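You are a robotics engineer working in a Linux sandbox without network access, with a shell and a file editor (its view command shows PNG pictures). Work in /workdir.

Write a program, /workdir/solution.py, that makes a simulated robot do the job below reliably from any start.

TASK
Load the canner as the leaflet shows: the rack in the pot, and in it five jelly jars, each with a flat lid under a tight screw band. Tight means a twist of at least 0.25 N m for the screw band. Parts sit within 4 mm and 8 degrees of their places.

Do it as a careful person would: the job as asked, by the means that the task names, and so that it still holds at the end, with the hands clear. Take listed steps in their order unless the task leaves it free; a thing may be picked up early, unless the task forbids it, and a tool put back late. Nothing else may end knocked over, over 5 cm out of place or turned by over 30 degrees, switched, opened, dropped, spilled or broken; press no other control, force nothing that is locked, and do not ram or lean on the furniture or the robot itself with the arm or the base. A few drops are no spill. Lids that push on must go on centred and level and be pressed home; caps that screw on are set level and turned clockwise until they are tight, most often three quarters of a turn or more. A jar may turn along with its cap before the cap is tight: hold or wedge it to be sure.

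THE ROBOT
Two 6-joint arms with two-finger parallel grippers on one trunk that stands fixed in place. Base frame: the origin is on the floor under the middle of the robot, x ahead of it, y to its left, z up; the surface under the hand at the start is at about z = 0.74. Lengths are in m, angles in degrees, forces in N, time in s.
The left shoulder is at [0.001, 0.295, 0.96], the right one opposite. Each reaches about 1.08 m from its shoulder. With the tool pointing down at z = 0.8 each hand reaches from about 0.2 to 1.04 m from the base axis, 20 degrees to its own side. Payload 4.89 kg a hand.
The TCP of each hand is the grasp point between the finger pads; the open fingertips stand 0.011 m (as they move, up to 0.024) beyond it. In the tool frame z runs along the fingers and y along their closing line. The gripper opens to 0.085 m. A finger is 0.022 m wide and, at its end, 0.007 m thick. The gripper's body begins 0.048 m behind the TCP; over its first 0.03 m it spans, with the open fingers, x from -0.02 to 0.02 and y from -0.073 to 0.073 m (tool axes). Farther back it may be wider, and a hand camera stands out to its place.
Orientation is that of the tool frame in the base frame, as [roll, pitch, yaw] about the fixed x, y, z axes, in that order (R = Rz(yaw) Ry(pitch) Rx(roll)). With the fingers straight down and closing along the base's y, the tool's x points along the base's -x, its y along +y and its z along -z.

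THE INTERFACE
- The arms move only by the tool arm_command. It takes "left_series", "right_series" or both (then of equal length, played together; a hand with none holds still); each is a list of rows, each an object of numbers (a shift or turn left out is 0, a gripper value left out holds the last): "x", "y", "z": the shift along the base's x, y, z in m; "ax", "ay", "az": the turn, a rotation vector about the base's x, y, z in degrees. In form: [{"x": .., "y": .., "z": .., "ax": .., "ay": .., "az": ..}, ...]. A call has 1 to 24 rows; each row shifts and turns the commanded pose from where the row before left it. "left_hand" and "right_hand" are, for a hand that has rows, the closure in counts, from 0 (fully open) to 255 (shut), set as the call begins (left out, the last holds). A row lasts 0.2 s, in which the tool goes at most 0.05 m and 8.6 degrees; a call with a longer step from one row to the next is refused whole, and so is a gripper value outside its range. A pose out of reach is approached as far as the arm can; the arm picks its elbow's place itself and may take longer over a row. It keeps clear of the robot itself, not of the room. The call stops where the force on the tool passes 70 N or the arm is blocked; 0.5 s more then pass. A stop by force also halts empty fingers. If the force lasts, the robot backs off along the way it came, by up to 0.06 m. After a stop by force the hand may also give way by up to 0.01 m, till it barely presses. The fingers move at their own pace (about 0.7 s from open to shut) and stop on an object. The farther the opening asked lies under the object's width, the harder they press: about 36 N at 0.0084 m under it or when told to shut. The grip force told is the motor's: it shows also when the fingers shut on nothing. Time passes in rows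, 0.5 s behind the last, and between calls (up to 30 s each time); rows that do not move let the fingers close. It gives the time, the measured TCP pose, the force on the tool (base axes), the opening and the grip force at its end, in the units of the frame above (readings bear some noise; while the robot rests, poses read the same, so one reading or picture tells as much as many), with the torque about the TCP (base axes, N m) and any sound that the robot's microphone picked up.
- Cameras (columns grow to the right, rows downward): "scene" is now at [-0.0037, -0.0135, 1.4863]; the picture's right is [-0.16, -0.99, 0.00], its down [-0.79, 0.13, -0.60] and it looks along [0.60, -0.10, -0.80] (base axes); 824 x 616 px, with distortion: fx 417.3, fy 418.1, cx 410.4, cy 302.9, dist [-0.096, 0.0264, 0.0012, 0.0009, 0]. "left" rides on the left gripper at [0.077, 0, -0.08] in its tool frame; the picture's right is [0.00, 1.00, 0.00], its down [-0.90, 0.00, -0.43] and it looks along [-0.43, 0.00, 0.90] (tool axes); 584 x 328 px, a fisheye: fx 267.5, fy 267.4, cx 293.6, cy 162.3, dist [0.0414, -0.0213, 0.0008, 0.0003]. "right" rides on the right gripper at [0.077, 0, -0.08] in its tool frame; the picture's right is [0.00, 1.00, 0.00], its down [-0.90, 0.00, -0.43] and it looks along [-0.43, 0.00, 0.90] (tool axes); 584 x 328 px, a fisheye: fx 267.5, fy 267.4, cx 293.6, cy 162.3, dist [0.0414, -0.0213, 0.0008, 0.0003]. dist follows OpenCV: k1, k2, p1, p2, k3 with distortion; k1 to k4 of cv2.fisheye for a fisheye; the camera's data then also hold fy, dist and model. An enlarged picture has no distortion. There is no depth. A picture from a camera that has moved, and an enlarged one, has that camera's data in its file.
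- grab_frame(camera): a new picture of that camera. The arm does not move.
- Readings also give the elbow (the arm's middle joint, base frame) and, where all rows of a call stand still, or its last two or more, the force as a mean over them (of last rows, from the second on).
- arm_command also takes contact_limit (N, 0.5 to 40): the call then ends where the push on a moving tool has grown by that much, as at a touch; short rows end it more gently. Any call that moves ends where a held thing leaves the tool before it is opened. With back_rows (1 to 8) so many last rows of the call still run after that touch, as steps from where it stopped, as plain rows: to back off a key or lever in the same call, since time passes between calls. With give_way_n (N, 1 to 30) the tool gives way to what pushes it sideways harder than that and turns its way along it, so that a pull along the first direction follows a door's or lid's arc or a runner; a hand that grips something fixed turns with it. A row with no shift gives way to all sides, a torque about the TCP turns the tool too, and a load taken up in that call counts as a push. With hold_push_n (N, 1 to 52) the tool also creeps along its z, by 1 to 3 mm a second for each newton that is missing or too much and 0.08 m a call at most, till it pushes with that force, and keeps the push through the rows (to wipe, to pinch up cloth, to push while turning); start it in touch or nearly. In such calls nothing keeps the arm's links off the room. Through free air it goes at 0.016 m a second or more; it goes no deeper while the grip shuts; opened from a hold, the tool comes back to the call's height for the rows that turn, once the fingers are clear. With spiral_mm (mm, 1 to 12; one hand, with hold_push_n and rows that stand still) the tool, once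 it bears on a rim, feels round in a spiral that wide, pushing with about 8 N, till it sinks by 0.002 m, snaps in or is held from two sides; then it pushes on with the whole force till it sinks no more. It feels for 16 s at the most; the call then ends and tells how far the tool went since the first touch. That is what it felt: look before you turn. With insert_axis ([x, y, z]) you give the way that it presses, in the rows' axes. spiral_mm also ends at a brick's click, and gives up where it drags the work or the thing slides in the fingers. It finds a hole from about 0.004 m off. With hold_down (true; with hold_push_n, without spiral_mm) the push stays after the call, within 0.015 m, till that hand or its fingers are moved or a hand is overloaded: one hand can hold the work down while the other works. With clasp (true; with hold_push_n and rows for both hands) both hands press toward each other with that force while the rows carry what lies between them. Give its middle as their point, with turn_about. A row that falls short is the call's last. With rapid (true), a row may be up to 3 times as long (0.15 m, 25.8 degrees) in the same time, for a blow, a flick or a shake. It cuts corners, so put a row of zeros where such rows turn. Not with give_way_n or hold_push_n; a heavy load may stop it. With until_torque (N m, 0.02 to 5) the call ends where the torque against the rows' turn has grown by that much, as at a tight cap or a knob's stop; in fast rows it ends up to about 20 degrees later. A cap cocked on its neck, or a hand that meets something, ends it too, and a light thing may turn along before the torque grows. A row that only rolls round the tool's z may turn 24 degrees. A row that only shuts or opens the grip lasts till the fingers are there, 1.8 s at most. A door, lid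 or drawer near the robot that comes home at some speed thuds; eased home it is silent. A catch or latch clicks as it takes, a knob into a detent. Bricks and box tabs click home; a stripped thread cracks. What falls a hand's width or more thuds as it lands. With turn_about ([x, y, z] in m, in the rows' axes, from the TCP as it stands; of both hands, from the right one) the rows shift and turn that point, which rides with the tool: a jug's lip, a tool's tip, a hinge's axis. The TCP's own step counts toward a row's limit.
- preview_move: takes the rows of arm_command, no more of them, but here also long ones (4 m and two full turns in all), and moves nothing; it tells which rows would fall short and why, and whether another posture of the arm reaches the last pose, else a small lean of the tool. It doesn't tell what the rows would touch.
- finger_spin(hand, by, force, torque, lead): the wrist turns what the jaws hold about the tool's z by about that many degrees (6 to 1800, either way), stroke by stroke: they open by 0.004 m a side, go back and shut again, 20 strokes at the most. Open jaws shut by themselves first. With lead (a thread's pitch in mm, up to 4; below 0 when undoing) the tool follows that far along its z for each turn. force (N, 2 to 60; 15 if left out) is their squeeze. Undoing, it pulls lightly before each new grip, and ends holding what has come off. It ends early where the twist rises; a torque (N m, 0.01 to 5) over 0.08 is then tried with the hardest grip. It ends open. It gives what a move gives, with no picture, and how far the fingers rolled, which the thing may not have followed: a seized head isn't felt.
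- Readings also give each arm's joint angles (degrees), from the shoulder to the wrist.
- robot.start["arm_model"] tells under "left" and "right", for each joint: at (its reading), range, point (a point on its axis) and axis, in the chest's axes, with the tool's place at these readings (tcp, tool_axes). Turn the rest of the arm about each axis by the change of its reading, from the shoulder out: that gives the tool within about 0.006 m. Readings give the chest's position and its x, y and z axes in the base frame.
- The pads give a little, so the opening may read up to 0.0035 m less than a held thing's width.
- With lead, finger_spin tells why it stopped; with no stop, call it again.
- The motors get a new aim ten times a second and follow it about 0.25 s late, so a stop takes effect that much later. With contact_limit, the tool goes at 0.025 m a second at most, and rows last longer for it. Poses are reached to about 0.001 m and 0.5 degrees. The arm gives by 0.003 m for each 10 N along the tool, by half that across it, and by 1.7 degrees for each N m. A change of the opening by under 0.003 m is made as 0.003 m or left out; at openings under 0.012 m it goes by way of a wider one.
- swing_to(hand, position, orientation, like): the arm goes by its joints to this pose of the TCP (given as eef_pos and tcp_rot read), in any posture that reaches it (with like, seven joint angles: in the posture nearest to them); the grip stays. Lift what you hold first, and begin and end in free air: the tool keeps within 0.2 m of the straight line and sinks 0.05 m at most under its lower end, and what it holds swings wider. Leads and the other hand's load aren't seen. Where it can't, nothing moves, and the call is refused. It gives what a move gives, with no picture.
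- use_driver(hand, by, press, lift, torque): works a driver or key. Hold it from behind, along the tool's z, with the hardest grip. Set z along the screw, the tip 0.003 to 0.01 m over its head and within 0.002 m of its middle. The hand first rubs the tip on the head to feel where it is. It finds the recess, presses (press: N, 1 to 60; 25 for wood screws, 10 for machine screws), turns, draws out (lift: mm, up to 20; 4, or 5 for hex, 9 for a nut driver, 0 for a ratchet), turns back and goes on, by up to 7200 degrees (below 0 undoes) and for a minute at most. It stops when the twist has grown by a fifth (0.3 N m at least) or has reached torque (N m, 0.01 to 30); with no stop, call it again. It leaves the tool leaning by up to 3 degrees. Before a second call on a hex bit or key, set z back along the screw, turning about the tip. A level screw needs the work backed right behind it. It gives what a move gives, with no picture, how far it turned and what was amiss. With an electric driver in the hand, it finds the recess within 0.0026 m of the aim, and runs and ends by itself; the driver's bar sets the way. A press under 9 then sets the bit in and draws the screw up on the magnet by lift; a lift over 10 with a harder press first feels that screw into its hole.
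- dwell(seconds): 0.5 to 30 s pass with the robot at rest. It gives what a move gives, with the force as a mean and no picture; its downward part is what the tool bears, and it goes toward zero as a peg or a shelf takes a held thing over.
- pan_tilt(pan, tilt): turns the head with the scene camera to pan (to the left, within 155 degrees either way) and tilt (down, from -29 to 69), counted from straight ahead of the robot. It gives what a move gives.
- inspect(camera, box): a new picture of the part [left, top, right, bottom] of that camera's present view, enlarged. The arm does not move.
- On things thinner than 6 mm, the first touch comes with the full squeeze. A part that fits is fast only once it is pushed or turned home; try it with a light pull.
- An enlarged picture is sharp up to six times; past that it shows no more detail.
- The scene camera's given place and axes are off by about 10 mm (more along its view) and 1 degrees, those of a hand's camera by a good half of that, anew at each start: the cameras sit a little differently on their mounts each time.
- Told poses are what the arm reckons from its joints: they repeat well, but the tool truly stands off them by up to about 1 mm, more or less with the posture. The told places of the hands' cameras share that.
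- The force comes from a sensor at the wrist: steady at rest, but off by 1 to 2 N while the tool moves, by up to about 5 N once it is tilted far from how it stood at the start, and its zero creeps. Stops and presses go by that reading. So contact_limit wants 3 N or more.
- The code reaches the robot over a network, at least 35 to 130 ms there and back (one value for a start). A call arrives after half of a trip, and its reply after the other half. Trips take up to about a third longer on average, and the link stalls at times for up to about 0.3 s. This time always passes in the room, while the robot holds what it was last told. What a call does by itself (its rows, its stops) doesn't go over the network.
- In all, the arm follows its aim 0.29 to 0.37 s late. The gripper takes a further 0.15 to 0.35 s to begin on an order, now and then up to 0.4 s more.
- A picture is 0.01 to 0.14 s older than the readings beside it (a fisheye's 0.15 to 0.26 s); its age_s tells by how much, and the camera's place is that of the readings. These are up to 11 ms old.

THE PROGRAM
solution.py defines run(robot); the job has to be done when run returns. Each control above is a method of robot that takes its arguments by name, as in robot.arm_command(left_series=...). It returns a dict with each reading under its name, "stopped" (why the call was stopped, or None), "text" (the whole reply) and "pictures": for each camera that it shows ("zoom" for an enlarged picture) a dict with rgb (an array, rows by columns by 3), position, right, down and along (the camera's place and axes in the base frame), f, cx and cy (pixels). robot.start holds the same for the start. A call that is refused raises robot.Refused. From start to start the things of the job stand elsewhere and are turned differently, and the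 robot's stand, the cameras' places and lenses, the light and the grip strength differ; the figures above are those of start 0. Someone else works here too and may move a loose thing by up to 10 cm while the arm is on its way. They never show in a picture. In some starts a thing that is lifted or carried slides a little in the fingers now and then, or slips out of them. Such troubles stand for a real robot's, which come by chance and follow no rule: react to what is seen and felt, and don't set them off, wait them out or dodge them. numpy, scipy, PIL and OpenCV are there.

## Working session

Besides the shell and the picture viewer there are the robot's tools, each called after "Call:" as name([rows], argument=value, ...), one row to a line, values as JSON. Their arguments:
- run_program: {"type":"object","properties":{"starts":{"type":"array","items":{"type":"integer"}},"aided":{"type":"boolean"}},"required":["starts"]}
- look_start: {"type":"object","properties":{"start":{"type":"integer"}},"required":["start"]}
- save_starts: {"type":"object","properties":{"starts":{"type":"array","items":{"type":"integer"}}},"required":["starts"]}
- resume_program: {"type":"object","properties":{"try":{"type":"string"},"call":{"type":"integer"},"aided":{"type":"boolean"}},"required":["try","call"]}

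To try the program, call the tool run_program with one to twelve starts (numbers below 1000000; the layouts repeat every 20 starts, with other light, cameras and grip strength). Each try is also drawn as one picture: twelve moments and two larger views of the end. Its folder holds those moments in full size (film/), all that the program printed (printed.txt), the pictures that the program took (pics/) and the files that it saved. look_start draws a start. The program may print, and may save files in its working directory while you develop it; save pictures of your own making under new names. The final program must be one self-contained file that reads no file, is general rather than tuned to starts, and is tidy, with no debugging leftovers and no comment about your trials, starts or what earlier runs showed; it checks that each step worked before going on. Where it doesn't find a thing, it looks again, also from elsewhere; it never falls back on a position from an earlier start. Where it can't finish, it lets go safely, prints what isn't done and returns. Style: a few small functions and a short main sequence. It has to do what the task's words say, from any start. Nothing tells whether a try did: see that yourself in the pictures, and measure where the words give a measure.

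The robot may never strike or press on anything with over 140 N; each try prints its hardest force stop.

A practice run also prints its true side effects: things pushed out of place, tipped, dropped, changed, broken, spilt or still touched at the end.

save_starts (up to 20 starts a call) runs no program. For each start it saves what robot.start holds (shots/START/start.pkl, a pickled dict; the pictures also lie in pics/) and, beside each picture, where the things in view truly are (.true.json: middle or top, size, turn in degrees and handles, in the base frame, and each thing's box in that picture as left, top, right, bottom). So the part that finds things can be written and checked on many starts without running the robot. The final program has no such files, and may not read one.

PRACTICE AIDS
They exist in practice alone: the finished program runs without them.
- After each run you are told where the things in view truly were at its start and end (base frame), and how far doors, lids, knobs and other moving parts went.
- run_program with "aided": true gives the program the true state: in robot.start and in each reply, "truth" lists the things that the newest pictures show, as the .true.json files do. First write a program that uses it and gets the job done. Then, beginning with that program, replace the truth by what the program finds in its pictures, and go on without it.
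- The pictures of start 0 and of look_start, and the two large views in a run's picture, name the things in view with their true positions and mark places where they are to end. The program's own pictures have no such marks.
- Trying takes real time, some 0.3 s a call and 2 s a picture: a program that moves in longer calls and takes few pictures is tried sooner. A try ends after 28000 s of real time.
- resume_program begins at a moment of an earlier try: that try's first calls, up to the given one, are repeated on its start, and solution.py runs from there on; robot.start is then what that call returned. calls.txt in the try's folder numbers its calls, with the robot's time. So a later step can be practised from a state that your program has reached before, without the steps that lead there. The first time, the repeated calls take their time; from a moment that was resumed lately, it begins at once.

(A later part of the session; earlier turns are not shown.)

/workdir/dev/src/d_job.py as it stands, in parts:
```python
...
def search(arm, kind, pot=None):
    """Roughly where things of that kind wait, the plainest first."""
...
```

Call:
run_program(starts=[17,1,10,7,15,5], aided=true)

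```text
start 17: the program ran to its end; ended at 720 s after 462 calls; force stops 0; side effects: none; picture: runs/024_start17/film.png
truly, at the start (base frame, m): canner pot middle [0.807, -0.067, 0.79], turned -99.0 degrees; jar rack middle [0.899, 0.375, 0.81], turned -103.0 degrees; jelly jar middle [0.593, -0.171, 0.779], turned -94.0 degrees; flat lid middle [0.916, -0.338, 0.763], turned -90.0 degrees; jelly jar middle [0.6, -0.255, 0.779], turned -95.0 degrees; flat lid middle [0.916, -0.423, 0.763], turned -90.0 degrees; jelly jar middle [0.704, -0.359, 0.779], turned -172.0 degrees; flat lid middle [0.916, -0.508, 0.763], turned -90.0 degrees; jelly jar middle [0.749, -0.618, 0.779], turned -140.0 degrees; flat lid middle [0.832, -0.38, 0.763], turned -90.0 degrees; jelly jar middle [0.692, -0.477, 0.779], turned 53.0 degrees; flat lid middle [0.832, -0.466, 0.763], turned -90.0 degrees; screw band middle [0.599, -0.021, 0.748], turned -96.0 degrees; screw band middle [0.608, 0.073, 0.748], turned -96.0 degrees; screw band middle [0.594, 0.161, 0.748], turned -90.0 degrees; screw band middle [0.624, 0.259, 0.748], turned -99.0 degrees
truly, at the end (base frame, m): canner pot middle [0.807, -0.067, 0.79], turned -99.0 degrees; jar rack middle [0.807, -0.065, 0.814], turned -99.0 degrees; jelly jar middle [0.884, -0.08, 0.793], turned -178.0 degrees; flat lid middle [0.844, 0.004, 0.833], turned 150.0 degrees; jelly jar middle [0.844, 0.004, 0.793], turned 149.0 degrees; flat lid middle [0.751, -0.01, 0.833], turned 163.0 degrees; jelly jar middle [0.751, -0.01, 0.793], turned 84.0 degrees; flat lid middle [0.884, -0.079, 0.833], turned 157.0 degrees; jelly jar middle [0.819, -0.144, 0.793], turned -138.0 degrees; flat lid middle [0.818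, -0.144, 0.833], turned -93.0 degrees; jelly jar middle [0.738, -0.1, 0.793], turned 56.0 degrees; flat lid middle [0.738, -0.101, 0.833], turned -98.0 degrees; screw band middle [0.819, -0.144, 0.833], turned -97.0 degrees; screw band middle [0.746, -0.093, 0.835], turned -93.0 degrees; screw band middle [0.751, -0.01, 0.828], turned 65.0 degrees; screw band middle [0.844, 0.004, 0.828], turned 46.0 degrees
Done: rack into the pot
Done: jars into the rack
Done: lids onto the jars
Done: bands onto the lids
Stopped: the lid does not show where it should be. Not done: bands tight, rack checked

start 1: the program ran to its end; ended at 831 s after 578 calls; force stops 0; side effects: none; picture: runs/024_start1/film.png
truly, at the start (base frame, m): canner pot middle [0.806, -0.011, 0.79], turned -87.0 degrees; jar rack middle [0.888, 0.318, 0.81], turned 157.0 degrees; jelly jar middle [0.559, -0.109, 0.779], turned 46.0 degrees; flat lid middle [0.882, -0.256, 0.763], turned -93.0 degrees; jelly jar middle [0.596, -0.242, 0.779], turned 10.0 degrees; flat lid middle [0.877, -0.341, 0.763], turned -93.0 degrees; jelly jar middle [0.69, -0.239, 0.779], turned 165.0 degrees; flat lid middle [0.873, -0.426, 0.763], turned -93.0 degrees; jelly jar middle [0.681, -0.377, 0.779], turned 112.0 degrees; flat lid middle [0.796, -0.294, 0.763], turned -93.0 degrees; jelly jar middle [0.603, -0.552, 0.779], turned -6.0 degrees; flat lid middle [0.791, -0.379, 0.763], turned -93.0 degrees; screw band middle [0.611, 0.018, 0.748], turned -91.0 degrees; screw band middle [0.614, 0.166, 0.748], turned -94.0 degrees; screw band middle [0.649, 0.257, 0.748], turned 149.0 degrees; screw band middle [0.645, 0.519, 0.748], turned -19.0 degrees
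truly, at the end (base frame, m): canner pot middle [0.806, -0.011, 0.79], turned -87.0 degrees; jar rack middle [0.805, -0.013, 0.814], turned 165.0 degrees; jelly jar middle [0.784, -0.088, 0.793], turned -74.0 degrees; flat lid middle [0.871, -0.057, 0.833], turned 165.0 degrees; jelly jar middle [0.865, 0.037, 0.793], turned -62.0 degrees; flat lid middle [0.866, 0.036, 0.833], turned -166.0 degrees; jelly jar middle [0.871, -0.056, 0.793], turned 56.0 degrees; flat lid middle [0.784, -0.088, 0.833], turned 145.0 degrees; jelly jar middle [0.777, 0.059, 0.793], turned -12.0 degrees; flat lid middle [0.727, -0.017, 0.833], turned 147.0 degrees; jelly jar middle [0.728, -0.017, 0.793], turned -127.0 degrees; flat lid middle [0.777, 0.06, 0.833], turned 137.0 degrees; screw band middle [0.728, -0.017, 0.828], turned 55.0 degrees; screw band middle [0.871, -0.056, 0.828], turned 56.0 degrees; screw band middle [0.865, 0.037, 0.828], turned -17.0 degrees; screw band middle [0.777, 0.059, 0.828], turned 126.0 degrees
Done: rack into the pot
Done: jars into the rack
Done: lids onto the jars
Done: bands onto the lids
Done: bands tight
Done: rack checked

start 10: the program ran to its end; ended at 562 s after 436 calls; force stops 0; side effects: none; picture: runs/024_start10/film.png
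truly, at the start (base frame, m): canner pot middle [0.598, 0.117, 0.79], turned 180.0 degrees; jar rack middle [0.636, 0.402, 0.81], turned -86.0 degrees; jelly jar middle [0.569, -0.067, 0.779], turned 69.0 degrees; flat lid middle [0.663, -0.184, 0.763], turned -85.0 degrees; jelly jar middle [0.452, -0.095, 0.779], turned 2.0 degrees; flat lid middle [0.67, -0.269, 0.763], turned -85.0 degrees; jelly jar middle [0.39, -0.208, 0.779], turned 1.0 degrees; flat lid middle [0.677, -0.353, 0.763], turned -85.0 degrees; jelly jar middle [0.487, -0.32, 0.779], turned 113.0 degrees; flat lid middle [0.583, -0.232, 0.763], turned -85.0 degrees; jelly jar middle [0.441, -0.449, 0.779], turned 80.0 degrees; flat lid middle [0.59, -0.318, 0.763], turned -85.0 degrees; screw band middle [0.396, 0.002, 0.748], turned -86.0 degrees; screw band middle [0.387, 0.159, 0.748], turned -105.0 degrees; screw band middle [0.446, 0.297, 0.748], turned -87.0 degrees; screw band middle [0.382, 0.389, 0.748], turned 38.0 degrees
truly, at the end (base frame, m): canner pot middle [0.598, 0.117, 0.79], turned 180.0 degrees; jar rack middle [0.598, 0.116, 0.814], turned -108.0 degrees; jelly jar middle [0.596, 0.039, 0.793], turned 71.0 degrees; flat lid middle [0.643, 0.178, 0.833], turned -84.0 degrees; jelly jar middle [0.525, 0.094, 0.793], turned 3.0 degrees; flat lid middle [0.554, 0.179, 0.833], turned -86.0 degrees; jelly jar middle [0.672, 0.091, 0.793], turned 4.0 degrees; flat lid middle [0.671, 0.091, 0.833], turned -83.0 degrees; jelly jar middle [0.554, 0.18, 0.793], turned 113.0 degrees; flat lid middle [0.593, 0.036, 0.833], turned -89.0 degrees; jelly jar middle [0.644, 0.179, 0.793], turned 82.0 degrees; flat lid middle [0.525, 0.093, 0.833], turned -86.0 degrees; screw band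 middle [0.593, 0.092, 0.805], turned 104.0 degrees; screw band middle [0.525, 0.094, 0.833], turned -107.0 degrees; screw band middle [0.554, 0.18, 0.833], turned -86.0 degrees; screw band middle [0.672, 0.091, 0.833], turned 37.0 degrees
Done: rack into the pot
Done: jars into the rack
Done: lids onto the jars
Stopped: no band is to be seen. Not done: bands onto the lids, bands tight, rack checked

start 7: the program ran to its end; ended at 824 s after 555 calls; force stops 0; side effects: none; picture: runs/024_start7/film.png
truly, at the start (base frame, m): canner pot middle [0.76, 0.087, 0.79], turned 90.0 degrees; jar rack middle [0.915, 0.448, 0.81], turned -143.0 degrees; jelly jar middle [0.549, 0.011, 0.779], turned -69.0 degrees; flat lid middle [0.843, -0.183, 0.763], turned -87.0 degrees; jelly jar middle [0.636, -0.308, 0.779], turned -79.0 degrees; flat lid middle [0.847, -0.268, 0.763], turned -87.0 degrees; jelly jar middle [0.583, -0.154, 0.779], turned 95.0 degrees; flat lid middle [0.851, -0.353, 0.763], turned -87.0 degrees; jelly jar middle [0.552, -0.248, 0.779], turned -77.0 degrees; flat lid middle [0.761, -0.229, 0.763], turned -87.0 degrees; jelly jar middle [0.571, -0.426, 0.779], turned 65.0 degrees; flat lid middle [0.765, -0.315, 0.763], turned -87.0 degrees; screw band middle [0.516, 0.12, 0.748], turned 113.0 degrees; screw band middle [0.543, 0.222, 0.748], turned -96.0 degrees; screw band middle [0.552, 0.3, 0.748], turned -90.0 degrees; screw band middle [0.576, 0.511, 0.748], turned 11.0 degrees
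truly, at the end (base frame, m): canner pot middle [0.76, 0.087, 0.79], turned 90.0 degrees; jar rack middle [0.76, 0.088, 0.814], turned -162.0 degrees; jelly jar middle [0.697, 0.135, 0.793], turned -117.0 degrees; flat lid middle [0.782, 0.013, 0.833], turned -144.0 degrees; jelly jar middle [0.697, 0.041, 0.793], turned -130.0 degrees; flat lid middle [0.784, 0.163, 0.833], turned -116.0 degrees; jelly jar middle [0.782, 0.013, 0.793], turned 38.0 degrees; flat lid middle [0.838, 0.087, 0.833], turned -151.0 degrees; jelly jar middle [0.838, 0.087, 0.793], turned -132.0 degrees; flat lid middle [0.697, 0.042, 0.833], turned -134.0 degrees; jelly jar middle [0.784, 0.163, 0.793], turned 35.0 degrees; flat lid middle [0.696, 0.135, 0.833], turned -135.0 degrees; screw band middle [0.697, 0.041, 0.828], turned -34.0 degrees; screw band middle [0.697, 0.135, 0.828], turned 121.0 degrees; screw band middle [0.784, 0.163, 0.828], turned 139.0 degrees; screw band middle [0.782, 0.013, 0.828], turned -142.0 degrees
Done: rack into the pot
Done: jars into the rack
Done: lids onto the jars
Done: bands onto the lids
Done: bands tight
Done: rack checked

start 15: the program ran to its end; ended at 888 s after 641 calls; force stops 0; side effects: none; picture: runs/024_start15/film.png
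truly, at the start (base frame, m): canner pot middle [0.744, -0.139, 0.79], turned -90.0 degrees; jar rack middle [0.892, 0.212, 0.81], turned -155.0 degrees; jelly jar middle [0.624, -0.386, 0.779], turned 93.0 degrees; flat lid middle [0.841, -0.379, 0.763], turned -107.0 degrees; jelly jar middle [0.551, -0.283, 0.779], turned -64.0 degrees; flat lid middle [0.817, -0.46, 0.763], turned -107.0 degrees; jelly jar middle [0.56, -0.612, 0.779], turned -168.0 degrees; flat lid middle [0.793, -0.542, 0.763], turned -107.0 degrees; jelly jar middle [0.542, -0.471, 0.779], turned 1.0 degrees; flat lid middle [0.749, -0.395, 0.763], turned -107.0 degrees; jelly jar middle [0.689, -0.646, 0.779], turned -126.0 degrees; flat lid middle [0.724, -0.478, 0.763], turned -107.0 degrees; screw band middle [0.516, -0.154, 0.748], turned 82.0 degrees; screw band middle [0.546, -0.014, 0.748], turned -98.0 degrees; screw band middle [0.657, 0.199, 0.748], turned -116.0 degrees; screw band middle [0.549, 0.153, 0.748], turned -102.0 degrees
truly, at the end (base frame, m): canner pot middle [0.744, -0.139, 0.79], turned -90.0 degrees; jar rack middle [0.743, -0.139, 0.814], turned -164.0 degrees; jelly jar middle [0.766, -0.214, 0.793], turned -104.0 degrees; flat lid middle [0.821, -0.141, 0.833], turned 166.0 degrees; jelly jar middle [0.821, -0.142, 0.793], turned -143.0 degrees; flat lid middle [0.769, -0.065, 0.833], turned -156.0 degrees; jelly jar middle [0.681, -0.091, 0.793], turned 110.0 degrees; flat lid middle [0.766, -0.214, 0.833], turned 55.0 degrees; jelly jar middle [0.769, -0.065, 0.793], turned -64.0 degrees; flat lid middle [0.679, -0.183, 0.833], turned 78.0 degrees; jelly jar middle [0.679, -0.183, 0.793], turned 59.0 degrees; flat lid middle [0.68, -0.091, 0.833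], turned 166.0 degrees; screw band middle [0.679, -0.183, 0.828], turned 173.0 degrees; screw band middle [0.681, -0.091, 0.828], turned 93.0 degrees; screw band middle [0.769, -0.065, 0.828], turned 94.0 degrees; screw band middle [0.821, -0.142, 0.828], turned 74.0 degrees
Done: rack into the pot
Done: jars into the rack
Done: lids onto the jars
Done: bands onto the lids
Done: bands tight
Done: rack checked

start 5: the program ran to its end; ended at 795 s after 544 calls; force stops 0; side effects: none; picture: runs/024_start5/film.png
truly, at the start (base frame, m): canner pot middle [0.763, 0.08, 0.79], turned -84.0 degrees; jar rack middle [0.873, 0.461, 0.81], turned -108.0 degrees; jelly jar middle [0.533, -0.174, 0.779], turned 101.0 degrees; flat lid middle [0.854, -0.16, 0.763], turned -99.0 degrees; jelly jar middle [0.561, -0.059, 0.779], turned 28.0 degrees; flat lid middle [0.84, -0.244, 0.763], turned -99.0 degrees; jelly jar middle [0.551, -0.476, 0.779], turned 126.0 degrees; flat lid middle [0.826, -0.327, 0.763], turned -99.0 degrees; jelly jar middle [0.647, -0.207, 0.779], turned -109.0 degrees; flat lid middle [0.764, -0.188, 0.763], turned -99.0 degrees; jelly jar middle [0.605, -0.342, 0.779], turned 156.0 degrees; flat lid middle [0.75, -0.272, 0.763], turned -99.0 degrees; screw band middle [0.538, 0.114, 0.748], turned -150.0 degrees; screw band middle [0.661, 0.323, 0.748], turned 165.0 degrees; screw band middle [0.544, 0.261, 0.748], turned -72.0 degrees; screw band middle [0.551, 0.376, 0.748], turned -89.0 degrees
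truly, at the end (base frame, m): canner pot middle [0.763, 0.08, 0.79], turned -84.0 degrees; jar rack middle [0.762, 0.08, 0.814], turned -156.0 degrees; jelly jar middle [0.779, 0.157, 0.793], turned 19.0 degrees; flat lid middle [0.839, 0.087, 0.833], turned -174.0 degrees; jelly jar middle [0.793, 0.008, 0.793], turned -68.0 degrees; flat lid middle [0.779, 0.156, 0.833], turned 178.0 degrees; jelly jar middle [0.703, 0.028, 0.793], turned 47.0 degrees; flat lid middle [0.794, 0.008, 0.833], turned 166.0 degrees; jelly jar middle [0.84, 0.087, 0.793], turned -173.0 degrees; flat lid middle [0.703, 0.028, 0.833], turned -178.0 degrees; jelly jar middle [0.694, 0.119, 0.793], turned 65.0 degrees; flat lid middle [0.694, 0.119, 0.833], turned 173.0 degrees; screw band middle [0.703, 0.028, 0.828], turned 34.0 degrees; screw band middle [0.694, 0.119, 0.828], turned -23.0 degrees; screw band middle [0.84, 0.087, 0.828], turned 115.0 degrees; screw band middle [0.779, 0.157, 0.828], turned 90.0 degrees
Done: rack into the pot
Done: jars into the rack
Done: lids onto the jars
Done: bands onto the lids
Done: bands tight
Done: rack checked
```

```bash
cd /workdir; for r in runs/024_*; do echo "== $r"; cat $r/printed.txt | tr '\n' ';'; echo; grep -E "^  # (trouble|twist|rack off|spiral)|real time|Error" $r/log.txt | cut -c1-150; done
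```

```text
== runs/024_start1
Done: rack into the pot;Done: jars into the rack;Done: lids onto the jars;Done: bands onto the lids;Done: bands tight;Done: rack checked;
  # rack off [ 0.0003 -0.0014 -0.087 ] -0.031359747156045614
  # twist stopped in row 3 (right hand): the torque grew by the amount asked; the commanded pose is now the measured one [-0.14 -0.25 -0.12]
  # twist stopped in row 3 (right hand): the torque grew by the amount asked; the commanded pose is now the measured one [-0.08 -0.21 -0.17]
  # twist stopped in row 4 (left hand): the torque grew by the amount asked; the commanded pose is now the measured one [-0.04  0.16 -0.04]
  # trouble screw_on the capped jar slipped out
  # twist stopped in row 9 (left hand): the torque grew by the amount asked; the commanded pose is now the measured one [-0.06  0.15 -0.35]
  # twist stopped in row 3 (right hand): the torque grew by the amount asked; the commanded pose is now the measured one [-0.23 -0.05 -0.11]
  # rack off [-0.0008 -0.0018 -0.087 ] -0.41287805776349273
real time 7682.529315948486 cpu 18.317625323
== runs/024_start10
Done: rack into the pot;Done: jars into the rack;Done: lids onto the jars;Stopped: no band is to be seen. Not done: bands onto the lids, bands tight, rack checked;
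  # rack off [ 0.0002 -0.0001 -0.087 ] 13.91116063305246
  # rack off [ 0.0007 -0.0014 -0.087 ] -0.4076395017117136
  # trouble place there is no band on the lid
  # trouble place_again no band is to be seen
  # trouble place_again no band is to be seen
  # trouble place_again no band is to be seen
  # trouble place_again no band is to be seen
real time 4176.149890899658 cpu 22.866625695
== runs/024_start15
Done: rack into the pot;Done: jars into the rack;Done: lids onto the jars;Done: bands onto the lids;Done: bands tight;Done: rack checked;
  # rack off [-0.0003 -0.0008 -0.087 ] -1.1461149303885918
  # trouble screw_on the capped jar slipped out
  # twist stopped in row 4 (right hand): the torque grew by the amount asked; the commanded pose is now the measured one [ 0.1   0.12 -0.27]
  # twist stopped in row 4 (right hand): the torque grew by the amount asked; the commanded pose is now the measured one [ 0.   -0.02 -0.25]
  # twist stopped in row 6 (right hand): the torque grew by the amount asked; the commanded pose is now the measured one [ 0.02 -0.04 -0.23]
  # twist stopped in row 4 (right hand): the torque grew by the amount asked; the commanded pose is now the measured one [ 0.12  0.07 -0.23]
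  # trouble screw_on the capped jar slipped out
  # twist stopped in row 5 (right hand): the torque grew by the amount asked; the commanded pose is now the measured one [ 0.12  0.08 -0.06]
  # rack off [-0.0001  0.002  -0.087 ] -3.2101428953765208
  # rack off [-0.0001  0.0002 -0.087 ] -2.3029012474484034
real time 7609.56320977211 cpu 19.327810118
== runs/024_start17
Done: rack into the pot;Done: jars into the rack;Done: lids onto the jars;Done: bands onto the lids;Stopped: the lid does not show where it should be. Not done: bands tight, rack checked;
  # rack off [ 0.0004  0.0007 -0.087 ] -0.3836543057291806
  # twist stopped in row 9 (right hand): the torque grew by the amount asked; the commanded pose is now the measured one [ 0.01 -0.24 -0.2 ]
  # twist stopped in row 3 (left hand): the torque grew by the amount asked; the commanded pose is now the measured one [ 0.13 -0.02  0.03]
  # twist stopped in row 8 (right hand): the torque grew by the amount asked; the commanded pose is now the measured one [ 0.04  0.   -0.21]
  # trouble screw_on the lid does not show where it should be
  # trouble screw_on_again the lid does not show where it should be
  # trouble screw_on_again the lid does not show where it should be
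  # trouble screw_on_again there is no band on the lid
  # trouble screw_on_again the lid does not show where it should be
real time 6138.077818155289 cpu 17.387632835
== runs/024_start5
Done: rack into the pot;Done: jars into the rack;Done: lids onto the jars;Done: bands onto the lids;Done: bands tight;Done: rack checked;
  # rack off [ 0.0003 -0.0007 -0.087 ] 0.20351733935132188
  # spiral [ 0.6  1.5 -0.8]
  # twist stopped in row 4 (left hand): the torque grew by the amount asked; the commanded pose is now the measured one [ 0.1   0.15 -0.24]
  # twist stopped in row 3 (left hand): the torque grew by the amount asked; the commanded pose is now the measured one [ 0.08 -0.03 -0.09]
  # twist stopped in row 4 (left hand): the torque grew by the amount asked; the commanded pose is now the measured one [ 0.02  0.12 -0.36]
  # twist stopped in row 3 (left hand): the torque grew by the amount asked; the commanded pose is now the measured one [ 0.11 -0.05 -0.09]
  # twist stopped in row 4 (left hand): the torque grew by the amount asked; the commanded pose is now the measured one [ 0.06 -0.06 -0.1 ]
  # rack off [ 0.0043  0.0024 -0.087 ] 0.18475568162139666
  # rack off [-0.0008 -0.0001 -0.087 ] 0.01052027968648872
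real time 7103.7865200042725 cpu 17.894926152
== runs/024_start7
Done: rack into the pot;Done: jars into the rack;Done: lids onto the jars;Done: bands onto the lids;Done: bands tight;Done: rack checked;
  # rack off [-0.0003 -0.0001 -0.087 ] -0.45400668925969967
  # twist stopped in row 4 (left hand): the torque grew by the amount asked; the commanded pose is now the measured one [ 0.13  0.12 -0.12]
  # twist stopped in row 3 (left hand): the torque grew by the amount asked; the commanded pose is now the measured one [0.04 0.16 0.03]
  # twist stopped in row 4 (left hand): the torque grew by the amount asked; the commanded pose is now the measured one [ 0.14  0.21 -0.01]
  # twist stopped in row 4 (left hand): the torque grew by the amount asked; the commanded pose is now the measured one [0.13 0.04 0.09]
  # spiral [-0.4  1.9  1.1]
  # twist stopped in row 3 (left hand): the torque grew by the amount asked; the commanded pose is now the measured one [ 0.19 -0.23  0.06]
  # rack off [ 0.0011 -0.0018 -0.087 ] -0.49334309723786873
  # rack off [-0.0003  0.0002 -0.087 ] 0.006655478235188639
real time 6953.370156049728 cpu 17.632541048
```

```bash
cd /workdir; cat > dev/l8.py <<'EOF'
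import re,sys
for run in sys.argv[1:]:
    print('==',run); L=open(f'{run}/log.txt').read().split('\n')
    for i,l in enumerate(L):
        if 'until_torque' in l:
            rel=lambda r:[re.search(r'REL (-?\d+)',x)[1] for x in r if 'REL' in x]
            h=[x.split('height')[1] for x in L[:i] if '# height' in x][-2:]
            prev=[x for x in L[:i] if re.match(r'\s*\d+\s+[\d.]+ '+l.split()[2]+' ',x)][-1]
            g=lambda x:(re.search(r'\] \[([^]]*)\] F',x)[1],re.search(r' T \[([^]]*)\]',x)[1].split(',')[2],re.search(r' w ([\d.]+ [\d.]+)',x)[1])
            print(l.split()[0],l.split()[2],'before',rel(L[:i])[-1:],'after',rel(L[i:])[:2],g(prev)[:2],'->',g(l),re.search(r'row \d+',l)[0] if 'row' in l else None,h[-1])
EOF
python3 dev/l8.py runs/024_*
```

```text
== runs/024_start1
347 r before ['-82'] after ['140', '4'] ('-179.9, 0.2, -43.9', ' 0.02') -> ('-179.8, 0.2, -46.8', ' -0.12', '0.0581 27.4') row 3  2.2 left 0.4 twist 0.13
395 r before ['4'] after ['0', '1'] ('-179.8, 8.0, -43.7', ' 0.01') -> ('180.0, 7.9, -47.1', ' -0.17', '0.0585 28.2') row 3  2.1 left 0.9 twist -0.02
441 l before ['49'] after ['44', '45'] ('179.7, 8.2, 43.7', ' 0.02') -> ('179.9, 8.1, 38.7', ' -0.04', '0.0585 28.3') row 4  1.7 left 0.3 twist 0.15
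508 l before ['143'] after ['138', '139'] ('-180.0, 0.0, 43.8', ' 0.0') -> ('-179.5, 0.0, 30.7', ' -0.35', '0.0585 27.8') row 9  0.0 left -0.2 twist 0.13
561 r before ['-176'] after ['-179', '-178'] ('179.7, 0.0, -43.3', ' 0.01') -> ('179.7, 0.0, -46.6', ' -0.11', '0.0589 27.4') row 3  1.0 left 0.6 twist 0.01
== runs/024_start10
== runs/024_start15
408 r before ['-149'] after ['2', '-139'] ('-180.0, 0.0, -43.3', ' 0.0') -> ('-180.0, 0.0, -47.5', ' -0.27', '0.0583 24.9') row 4  0.6 left 0.1 twist 0.13
454 r before ['-139'] after ['-143', '-143'] ('179.7, 0.0, -43.8', ' 0.0') -> ('179.5, 0.0, -48.0', ' -0.25', '0.0591 26.2') row 4  1.9 left 0.2 twist 0.13
502 r before ['161'] after ['157', '158'] ('-179.7, 0.2, -43.5', ' 0.01') -> ('179.9, 0.1, -52.0', ' -0.23', '0.0581 25.6') row 6  1.6 left -0.3 twist 0.04
549 r before ['-13'] after ['-17', '-17'] ('179.9, -0.4, -43.7', ' 0.01') -> ('179.6, -0.4, -48.8', ' -0.23', '0.0583 25.9') row 4  1.9 left -0.1 twist 0.0
613 r before ['118'] after ['115', '115'] ('-179.8, 0.1, -43.6', ' 0.01') -> ('-179.8, 0.1, -52.5', ' -0.06', '0.0583 25.9') row 5  0.3 left -0.2 twist 0.1
== runs/024_start17
332 r before ['41'] after ['38', '-99'] ('-179.8, 7.8, -43.2', ' 0.0') -> ('180.0, 8.0, -59.1', ' -0.2', '0.0581 21.5') row 9  2.2 left 0.4 twist 0.13
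378 l before ['-99'] after ['-102', '-103'] ('-179.9, 8.2, 43.7', ' 0.0') -> ('179.8, 7.8, 39.1', ' 0.03', '0.0588 21.6') row 3  2.2 left 0.0 twist 0.08
425 r before ['-14'] after ['-19', '-19'] ('-179.9, 0.3, -43.4', ' 0.0') -> ('-179.9, 0.4, -56.2', ' -0.21', '0.0581 21.6') row 8  2.1 left -0.1 twist 0.12
== runs/024_start5
335 l before ['84'] after ['66', '-68'] ('179.9, -0.2, 43.4', ' 0.0') -> ('180.0, -0.3, 39.1', ' -0.24', '0.0591 25.8') row 4  1.9 left 0.3 twist 0.14
381 l before ['-68'] after ['-71', '-71'] ('-179.7, -0.2, 43.8', ' 0.0') -> ('-179.6, 0.0, 39.9', ' -0.09', '0.0591 25.4') row 3  1.7 left -0.2 twist 0.12
426 l before ['74'] after ['70', '71'] ('-179.9, 0.0, 43.3', ' -0.01') -> ('180.0, 0.0, 38.9', ' -0.36', '0.0587 25.7') row 4  1.8 left 0.1 twist 0.15
470 l before ['-84'] after ['-88', '-88'] ('179.9, -0.1, 43.3', ' -0.01') -> ('-179.8, -0.1, 39.3', ' -0.09', '0.0591 25.3') row 3  1.9 left 0.4 twist 0.0
516 l before ['-10'] after ['-13', '-13'] ('179.7, -0.1, 43.9', ' -0.01') -> ('179.8, -0.1, 37.9', ' -0.1', '0.0584 25.7') row 4  1.8 left 0.0 twist 0.12
== runs/024_start7
341 l before ['-176'] after ['-180', '-180'] ('-179.9, -0.2, 43.6', ' 0.01') -> ('-179.9, -0.2, 38.7', ' -0.12', '0.058 35.2') row 4  1.5 left -0.3 twist -0.01
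387 l before ['-180'] after ['1', '108'] ('-180.0, 0.3, 43.4', ' 0.0') -> ('-179.9, 0.3, 39.0', ' 0.03', '0.0592 35.0') row 3  1.6 left -0.2 twist 0.11
431 l before ['108'] after ['104', '104'] ('179.8, 0.0, 43.4', ' -0.01') -> ('179.8, 0.2, 36.0', ' -0.01', '0.0584 35.0') row 4  2.5 left -0.3 twist 0.13
475 l before ['-117'] after ['-121', '-122'] ('179.9, -0.2, 43.5', ' -0.01') -> ('179.9, -0.1, 37.5', ' 0.09', '0.0592 34.5') row 4  1.4 left -0.3 twist 0.1
527 l before ['100'] after ['96', '96'] ('179.9, 0.2, 43.3', ' 0.01') -> ('-180.0, 0.2, 38.8', ' 0.06', '0.0584 34.4') row 3  1.0 left -0.2 twist 0.11
```

```bash
cd /workdir; n=$(grep -n "trouble place there is no band" runs/024_start10/log.txt | cut -d: -f1); sed -n "$((n-28)),$((n+6))p" runs/024_start10/log.txt | cut -c1-230; echo; n=$(grep -n "trouble screw_on the lid" runs/024_start17/log.txt | cut -d: -f1);  sed -n "$((n-4)),$((n+12))p" runs/024_start17/log.txt | cut -c1-230; grep -nE "# (placed|left|in hand|banded)|TRUE" runs/024_start17/log.txt | sed -n 41,66p | cut -c1-220
```

```text
  # banded [0.9686]
  # placed [ 1.  -0.4  0. ]
 327 PIC left grab place/settle/STATE
   TRUE jar [0.525, 0.094, 0.793] y3 t0 | lid [0.525, 0.093, 0.833] y-86 t0 | band [0.525, 0.094, 0.833] y-107 t0 | pot [0.598, 0.117, 0.79] y180 t0 | rack [0.598, 0.117, 0.814] y-108 t0 REL -110
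 328  428.1 l 11 {'hand': 46} [0.3769, -0.0031, 0.9256] d [-0.6 -0.6  0.6] [-179.9, 0.1, -103.3] F [0.4, 0.3, 1.0] T [-0.04, 0.07, 0.0] w 0.0704 0.1   
 329 PIC left grab put_five/place/approach
  # plan band 4 [ 0.395 -0.     0.756] [78.  0.] [76.  0.]
 330  429.8 l 4  [0.3951, 0.0004, 0.799] d [0.1 0.4 0. ] [179.9, -0.3, -102.3] F [0.4, -0.2, 0.8] T [0.02, 0.06, 0.0] w 0.07 0.1   
 331 PIC left insp put_five/place/approach
     fit band  [ 0.3942 -0.0045  0.756 ] sup 0.68 spot [1.84] err(away,side,z) [-6.7  0.5  0. ] tilt 0
 332  431.0 l 2 {'hand': 46} [0.3938, -0.0046, 0.7839] d [-0.4 -0.1 -0.1] [179.8, 0.2, -101.7] F [0.1, 0.6, 0.6] T [-0.12, 0.03, 0.02] w 0.07 0.2   
 333  432.8 l 5 {'contact_limit': 4} [0.3948, -0.0048, 0.7652] d [ 0.6 -0.3 -0.3] [-179.7, 0.3, -101.7] F [0.0, -0.2, 1.4] T [0.02, 0.0, 0.01] w 0.07 0.0   
 334  434.8 l 1 {'hand': 106} [0.3948, -0.0048, 0.7652] d [0. 0. 0.] [-179.7, 0.3, -101.7] F [0.1, -0.24, 1.51] T [0.03, 0.01, 0.02] w 0.0587 27.6   
 335  436.5 l 5  [0.3944, -0.0048, 0.9254] d [-0.4  0.   0.4] [179.9, 0.1, -101.7] F [0.1, -0.3, 0.5] T [0.01, 0.01, -0.01] w 0.0587 26.9   
 336  438.4 l 6  [0.5968, 0.0394, 0.9248] d [-0.3  0.4 -0.2] [-179.8, 0.2, -103.5] F [0.0, -0.2, 0.8] T [0.01, 0.02, 0.02] w 0.0587 27.4   
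 337 PIC left insp place/settle/set_down
     fit band {'window': 0.006, 'free_height': True} [0.5975 0.0344 0.9258] sup 0.68 spot [1.84] err(away,side,z) [-11.7  -1.4   9.8] tilt 0
  # in hand [ 0.7 -5.  10.5]
     fit lid  [0.5952 0.0395 0.834 ] sup 0.70 spot [1.84] err(away,side,z) [0.3 0.9 0. ] tilt 0
 338  439.9 l 3  [0.5958, 0.0448, 0.8577] d [1.3 0.3 3.2] [-179.7, 0.0, -103.4] F [-1.1, 0.6, 9.1] T [-0.08, -0.18, 0.04] w 0.0583 27.1   
 339  442.4 l 9 {'contact_limit': 14} [0.595, 0.0444, 0.8395] d [ 0.5 -0.1  5. ] [-179.4, 0.2, -103.4] F [1.0, 2.8, 18.9] T [-0.03, -0.14, 0.03] w 0.0581 25.9   
  # left [ 0.5 -0.1 -1. ]
 340  444.3 l 1 {'hand': 46} [0.595, 0.0445, 0.8399] d [0.  0.1 0.4] [-179.4, 0.1, -103.4] F [0.77, -0.06, 1.08] T [0.02, 0.11, 0.01] w 0.07 0.1   
 341  445.7 l 3  [0.593, 0.0444, 0.9166] d [-2.  -0.1 -8.4] [179.0, -0.1, -103.7] F [0.4, -0.7, 0.3] T [0.09, 0.08, -0.02] w 0.07 0.0   
 342  446.8 l 2  [0.595, 0.0445, 0.9248] d [ 0.   0.  -0.2] [179.9, 0.2, -103.8] F [0.2, -0.5, 0.1] T [0.07, 0.03, -0.01] w 0.07 0.1   
 343 PIC left insp put_five/place/settle
     fit lid  [0.5924 0.0372 0.834 ] sup 0.92 spot [1.84] err(away,side,z) [1.  0.9 0. ] tilt 0
  # banded [0.0635]
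  # trouble place there is no band on the lid
 344  449.8 l 11  [0.4503, 0.4194, 1.0993] d [ 0.3 -0.6 -0.7] [-179.9, -0.3, -179.9] F [0.1, -0.5, 0.7] T [0.05, 0.02, -0.01] w 0.07 0.0   
 345  452.3 l 9  [0.5964, 0.1174, 1.0006] d [-0.3 -0.5  0.6] [179.7, 0.1, 163.1] F [-0.2, 0.2, 0.1] T [-0.04, -0.01, 0.0] w 0.07 0.1   
 346 PIC left grab place_again/survey/look_from
     fit pot {'window': 0.015} [0.5975 0.1173 0.841 ] sup 0.58 spot [2.02] err(away,side,z) [-0.6  0.2  0.5] tilt 0
     handles 0.0 err 0
     fit rack [0.5979 0.116  0.754 ] -18.4 94 err [-0.1  0.   0. ] -0.4

 439  657.3 r 24  [0.7391, -0.0808, 0.9251] d [0.6 0.8 0.1] [179.8, -0.1, -51.5] F [-0.8, 0.5, 1.5] T [-0.05, -0.11, 0.02] w 0.0677 0.1   
 440  659.4 r 7  [0.736, -0.098, 0.9259] d [0.  0.4 0.8] [179.9, -0.2, -4.9] F [-0.3, 0.5, 1.4] T [-0.05, -0.02, 0.0] w 0.0677 0.0   
 441 PIC right insp screw_on/run_down/look_from
     fit lid FAILS near [ 0.7354 -0.0992  0.834 ] sup 0.26
  # trouble screw_on the lid does not show where it should be
 442  664.8 r 23  [0.4495, -0.4196, 1.0988] d [-0.5  0.4 -1.2] [179.7, 0.3, -179.9] F [0.8, -0.2, 0.6] T [0.04, 0.13, 0.01] w 0.0677 0.1   
 443  668.1 r 13  [0.8058, -0.0658, 1.0001] d [-0.4 -0.   0.1] [-179.8, -0.3, -163.9] F [-0.5, -0.1, 0.9] T [0.0, -0.06, 0.0] w 0.0677 0.1   
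 444 PIC right grab screw_on_again/survey/look_from
     fit pot {'window': 0.015} [ 0.8069 -0.0661  0.841 ] sup 0.58 spot [1.91] err(away,side,z) [0.1 0.9 0.5] tilt 0
     handles 82.0 err 1
     fit rack [ 0.8068 -0.0648  0.754 ] -9.1 109 err [-0.2  0.2  0. ] -0.1
 445  673.2 r 21  [0.7385, -0.0996, 0.9245] d [ 1.3  0.5 -0.5] [-179.8, 0.1, -5.3] F [-0.2, 0.2, 1.0] T [-0.01, -0.04, 0.01] w 0.0677 0.1   
 446 PIC right insp screw_on/run_down/look_from
     fit lid FAILS near [ 0.7372 -0.1001  0.834 ] sup 0.26
  # trouble screw_on_again the lid does not show where it should be
 447  678.6 r 23  [0.4501, -0.4204, 1.1012] d [ 0.1 -0.4  1.2] [-179.9, 0.4, 179.9] F [-0.2, -0.1, 1.1] T [0.02, -0.02, -0.01] w 0.0677 0.0   
 448  682.1 r 13  [0.8062, -0.0662, 0.9991] d [-0.7 -0.1 -0.9] [179.8, -0.4, -163.8] F [-0.1, -0.5, 1.1] T [0.09, -0.02, -0.01] w 0.0677 0.1   
343:  # in hand [0.2 0.8 0.3]
347:  # left [-0.2 -0.7  0.4]
353:  # banded [0.9483]
354:  # placed [-0.4 -0.5  0. ]
356:   TRUE jar [0.884, -0.079, 0.793] y-68 t0 | lid [0.884, -0.079, 0.833] y-92 t0 | pot [0.807, -0.067, 0.79] y-99 t0 | rack [0.807, -0.065, 0.814] y-99 t0 
370:  # in hand [-1.2 -0.4  0.6]
374:  # left [ 0.8 -0.1 -2. ]
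379:  # banded [0.9263]
380:  # placed [ 1.1 -0.1  0. ]
382:   TRUE jar [0.843, 0.003, 0.793] y-93 t0 | lid [0.843, 0.003, 0.833] y-91 t0 | band [0.843, 0.003, 0.833] y-97 t0 | pot [0.807, -0.067, 0.79] y-99 t0 | rack [0.807, -0.065, 0.814] y-99 t0 REL -4
396:  # in hand [-3.8  5.6 -0.3]
400:  # left [ 1.  -0.2 -0.9]
405:  # banded [0.9024]
406:  # placed [0.4 1.7 0. ]
408:   TRUE jar [0.753, -0.01, 0.793] y-174 t0 | lid [0.753, -0.01, 0.833] y-95 t0 | band [0.753, -0.01, 0.833] y-96 t0 | pot [0.807, -0.067, 0.79] y-99 t0 | rack [0.807, -0.065, 0.814] y-99 t0 REL 78
422:  # in hand [1.8 1.8 4.8]
426:  # left [1.5 0.2 0.6]
432:  # banded [0.4371]
433:  # placed [-0.6 -0.6  0. ]
435:   TRUE jar [0.738, -0.1, 0.793] y56 t0 | lid [0.737, -0.102, 0.833] y-98 t0 | band [0.744, -0.096, 0.836] y-95 t33 | pot [0.807, -0.067, 0.79] y-99 t0 | rack [0.807, -0.065, 0.814] y-99 t0 REL -151
449:  # in hand [-0.   0.7  0.9]
453:  # left [ 0.1  0.4 -0.8]
459:  # banded [0.95]
460:  # placed [-0.3 -0.8  0. ]
462:   TRUE jar [0.819, -0.144, 0.793] y-138 t0 | lid [0.819, -0.144, 0.833] y-93 t0 | band [0.819, -0.144, 0.833] y-97 t0 | pot [0.807, -0.067, 0.79] y-99 t0 | rack [0.807, -0.066, 0.814] y-99 t0 REL 41
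467:  # banded [0.8653]
```

```bash
cd /workdir/dev; ls; wc -l src/*; cat build.sh; cat src/a_head.py
```

```text
build.sh
cam0.py
dv.py
e1.py
e2.py
e3.py
fm.py
g1.py
g2.py
g3.py
g4.py
g5.py
h3.py
l1.py
l2.py
l3.py
l4.py
l5.py
l6.py
l7.py
l8.py
lg.sh
lib0.py
mont.py
src
src_v1
src_v2
src_v3
t1.py
t2.py
t3.py
t4.py
t5.py
x1.py
x2.py
x3.py
x4.py
   53 src/a_head.py
  188 src/b_vision.py
  185 src/c_arm.py
  477 src/d_job.py
  154 src/z_dev.py
 1057 total
#!/bin/bash
# build.sh [extra files]: development build
cd /workdir/dev; cat src/a_head.py src/b_vision.py src/c_arm.py src/d_job.py src/z_dev.py "$@" > ../solution.py; python3 -m py_compile ../solution.py && wc -l ../solution.py
"""Load the canner: rack into the pot, five jars into its rings, a lid and a tight band on each."""
import math
from collections import namedtuple
from contextlib import contextmanager, suppress
from functools import partial

import cv2
import numpy as np
from scipy import ndimage
from scipy.optimize import least_squares
from scipy.spatial.transform import Rotation

UP = np.array([0.0, 0.0, 1.0])
STILL = np.zeros(6)
TRAVEL_Z, HIGH_Z, LOOK_Z, UPRIGHT_REACH, WIDE_OPEN = 0.925, 0.995, 1.0, 0.9, 0.0852
POT_RADIUS, PLATE_IN_POT, KNOB_TOP = 0.127, 0.754, 0.884
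DOT_PITCH, SEAT_CIRCLE, RING_HEIGHT = 0.013, 0.078, 0.027

# A band is run down by the fingertips on its top, and tightened where both hands meet.
SCREW_OPENING, SEATED_TCP, THREAD_PITCH, STROKE, RUNNING_PUSH = 0.041, 0.8583, 0.004, 320, 17
MEETING, HOLDER_TILT, TIGHT = np.array([0.6, 0.0, 1.04]), 75, 0.34

# A round thing as the cameras see it, by a circle at height z where it waits. That circle stands out by
# each of the tints (weights on log colours) between two radii, on all but `hidden` of 24 sides.
# Seen from near, its edges show with at least the support `plain`.
Kind = namedtuple('Kind', 'name z tints inside outside hidden plain edges')
# An edge: the tint by which its inner side stands out (None for any), its height above the circle,
# how far it climbs in a turn if it is a thread, and how far from it the two sides are compared.
Edge = namedtuple('Edge', 'radius tint rise pitch gap', defaults=(None, 0, 0, 0.0005))
RED, BLUE, PALE, GOLD = np.array([[1, -1, 0], [-1, 0, 1], [0, 0.5, 0.5], [-12, 18, -6]])
POT = Kind('pot', 0.841, [2.2 * BLUE], 0.11, 0.145, 8, 0.25, [Edge(0.1205), Edge(POT_RADIUS)])
RACK = Kind('rack', 0.750, [4 * BLUE], 0.105, 0.135, 4, None, [])
JAR = Kind('jar', 0.807, [2.8 * RED], 0.016, 0.030, 2, 0.3,
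           [Edge(*side, rise, THREAD_PITCH) for side in ((0.0247, -PALE), (0.0263, PALE)) for rise in (0, THREAD_PITCH)])
LID = Kind('lid', 0.764, [4 * BLUE, (0, 0, 3)], 0.014, 0.033, 2, 0.42, [Edge(0.0182, -2 * RED), Edge(0.0192, 2 * RED)])
BAND = Kind('band', 0.756, [GOLD], 0.025, 0.040, 2, 0.62, [Edge(0.0215), Edge(0.027), Edge(0.035, GOLD, gap=0.011)])
CAPPED = BAND._replace(name='capped jar')
RING_EDGES = [Edge(0.0305, rise=RING_HEIGHT), Edge(0.0335, rise=RING_HEIGHT)]
BAND_ROUND_LID = [Edge(0.0205, BLUE, rise=0.005, gap=0.004)]

# How a thing is held: the jaws' opening round it and on it; how far its held point lies beyond the TCP
# and above its circle; its top above that circle. In place: its circle's height, how deep it goes in,
# the push that it takes, and how far off its middle may be. Last, the TCP's height as it is carried.
Grip = namedtuple('Grip', 'opening squeeze depth rise top seated entry push slack travel')
GRIPS = {'rack': Grip(0.060, 0.015, 0.006, 0.121, 0.130, PLATE_IN_POT, 0.087, 4, 0.002, HIGH_Z),
         'jar': Grip(0.072, 0.048, 0.008, -0.010, 0.011, 0.821, 0.029, 4, 0.0025, TRAVEL_Z),
         'lid': Grip(0.062, 0.049, 0.017, -0.001, 0.0, 0.834, 0.004, 4, 0.0015, TRAVEL_Z),
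         'band': Grip(0.070, 0.050, 0.014, -0.0045, 0.0, 0.8415, 0.009, 14, math.inf, TRAVEL_Z),
         'capped jar': Grip(0.068, 0.046, 0.011, -0.0045, 0.0, 0.836, 0.029, 4, 0.003, HIGH_Z)}


class Trouble(Exception):
    """A step did not work."""
```

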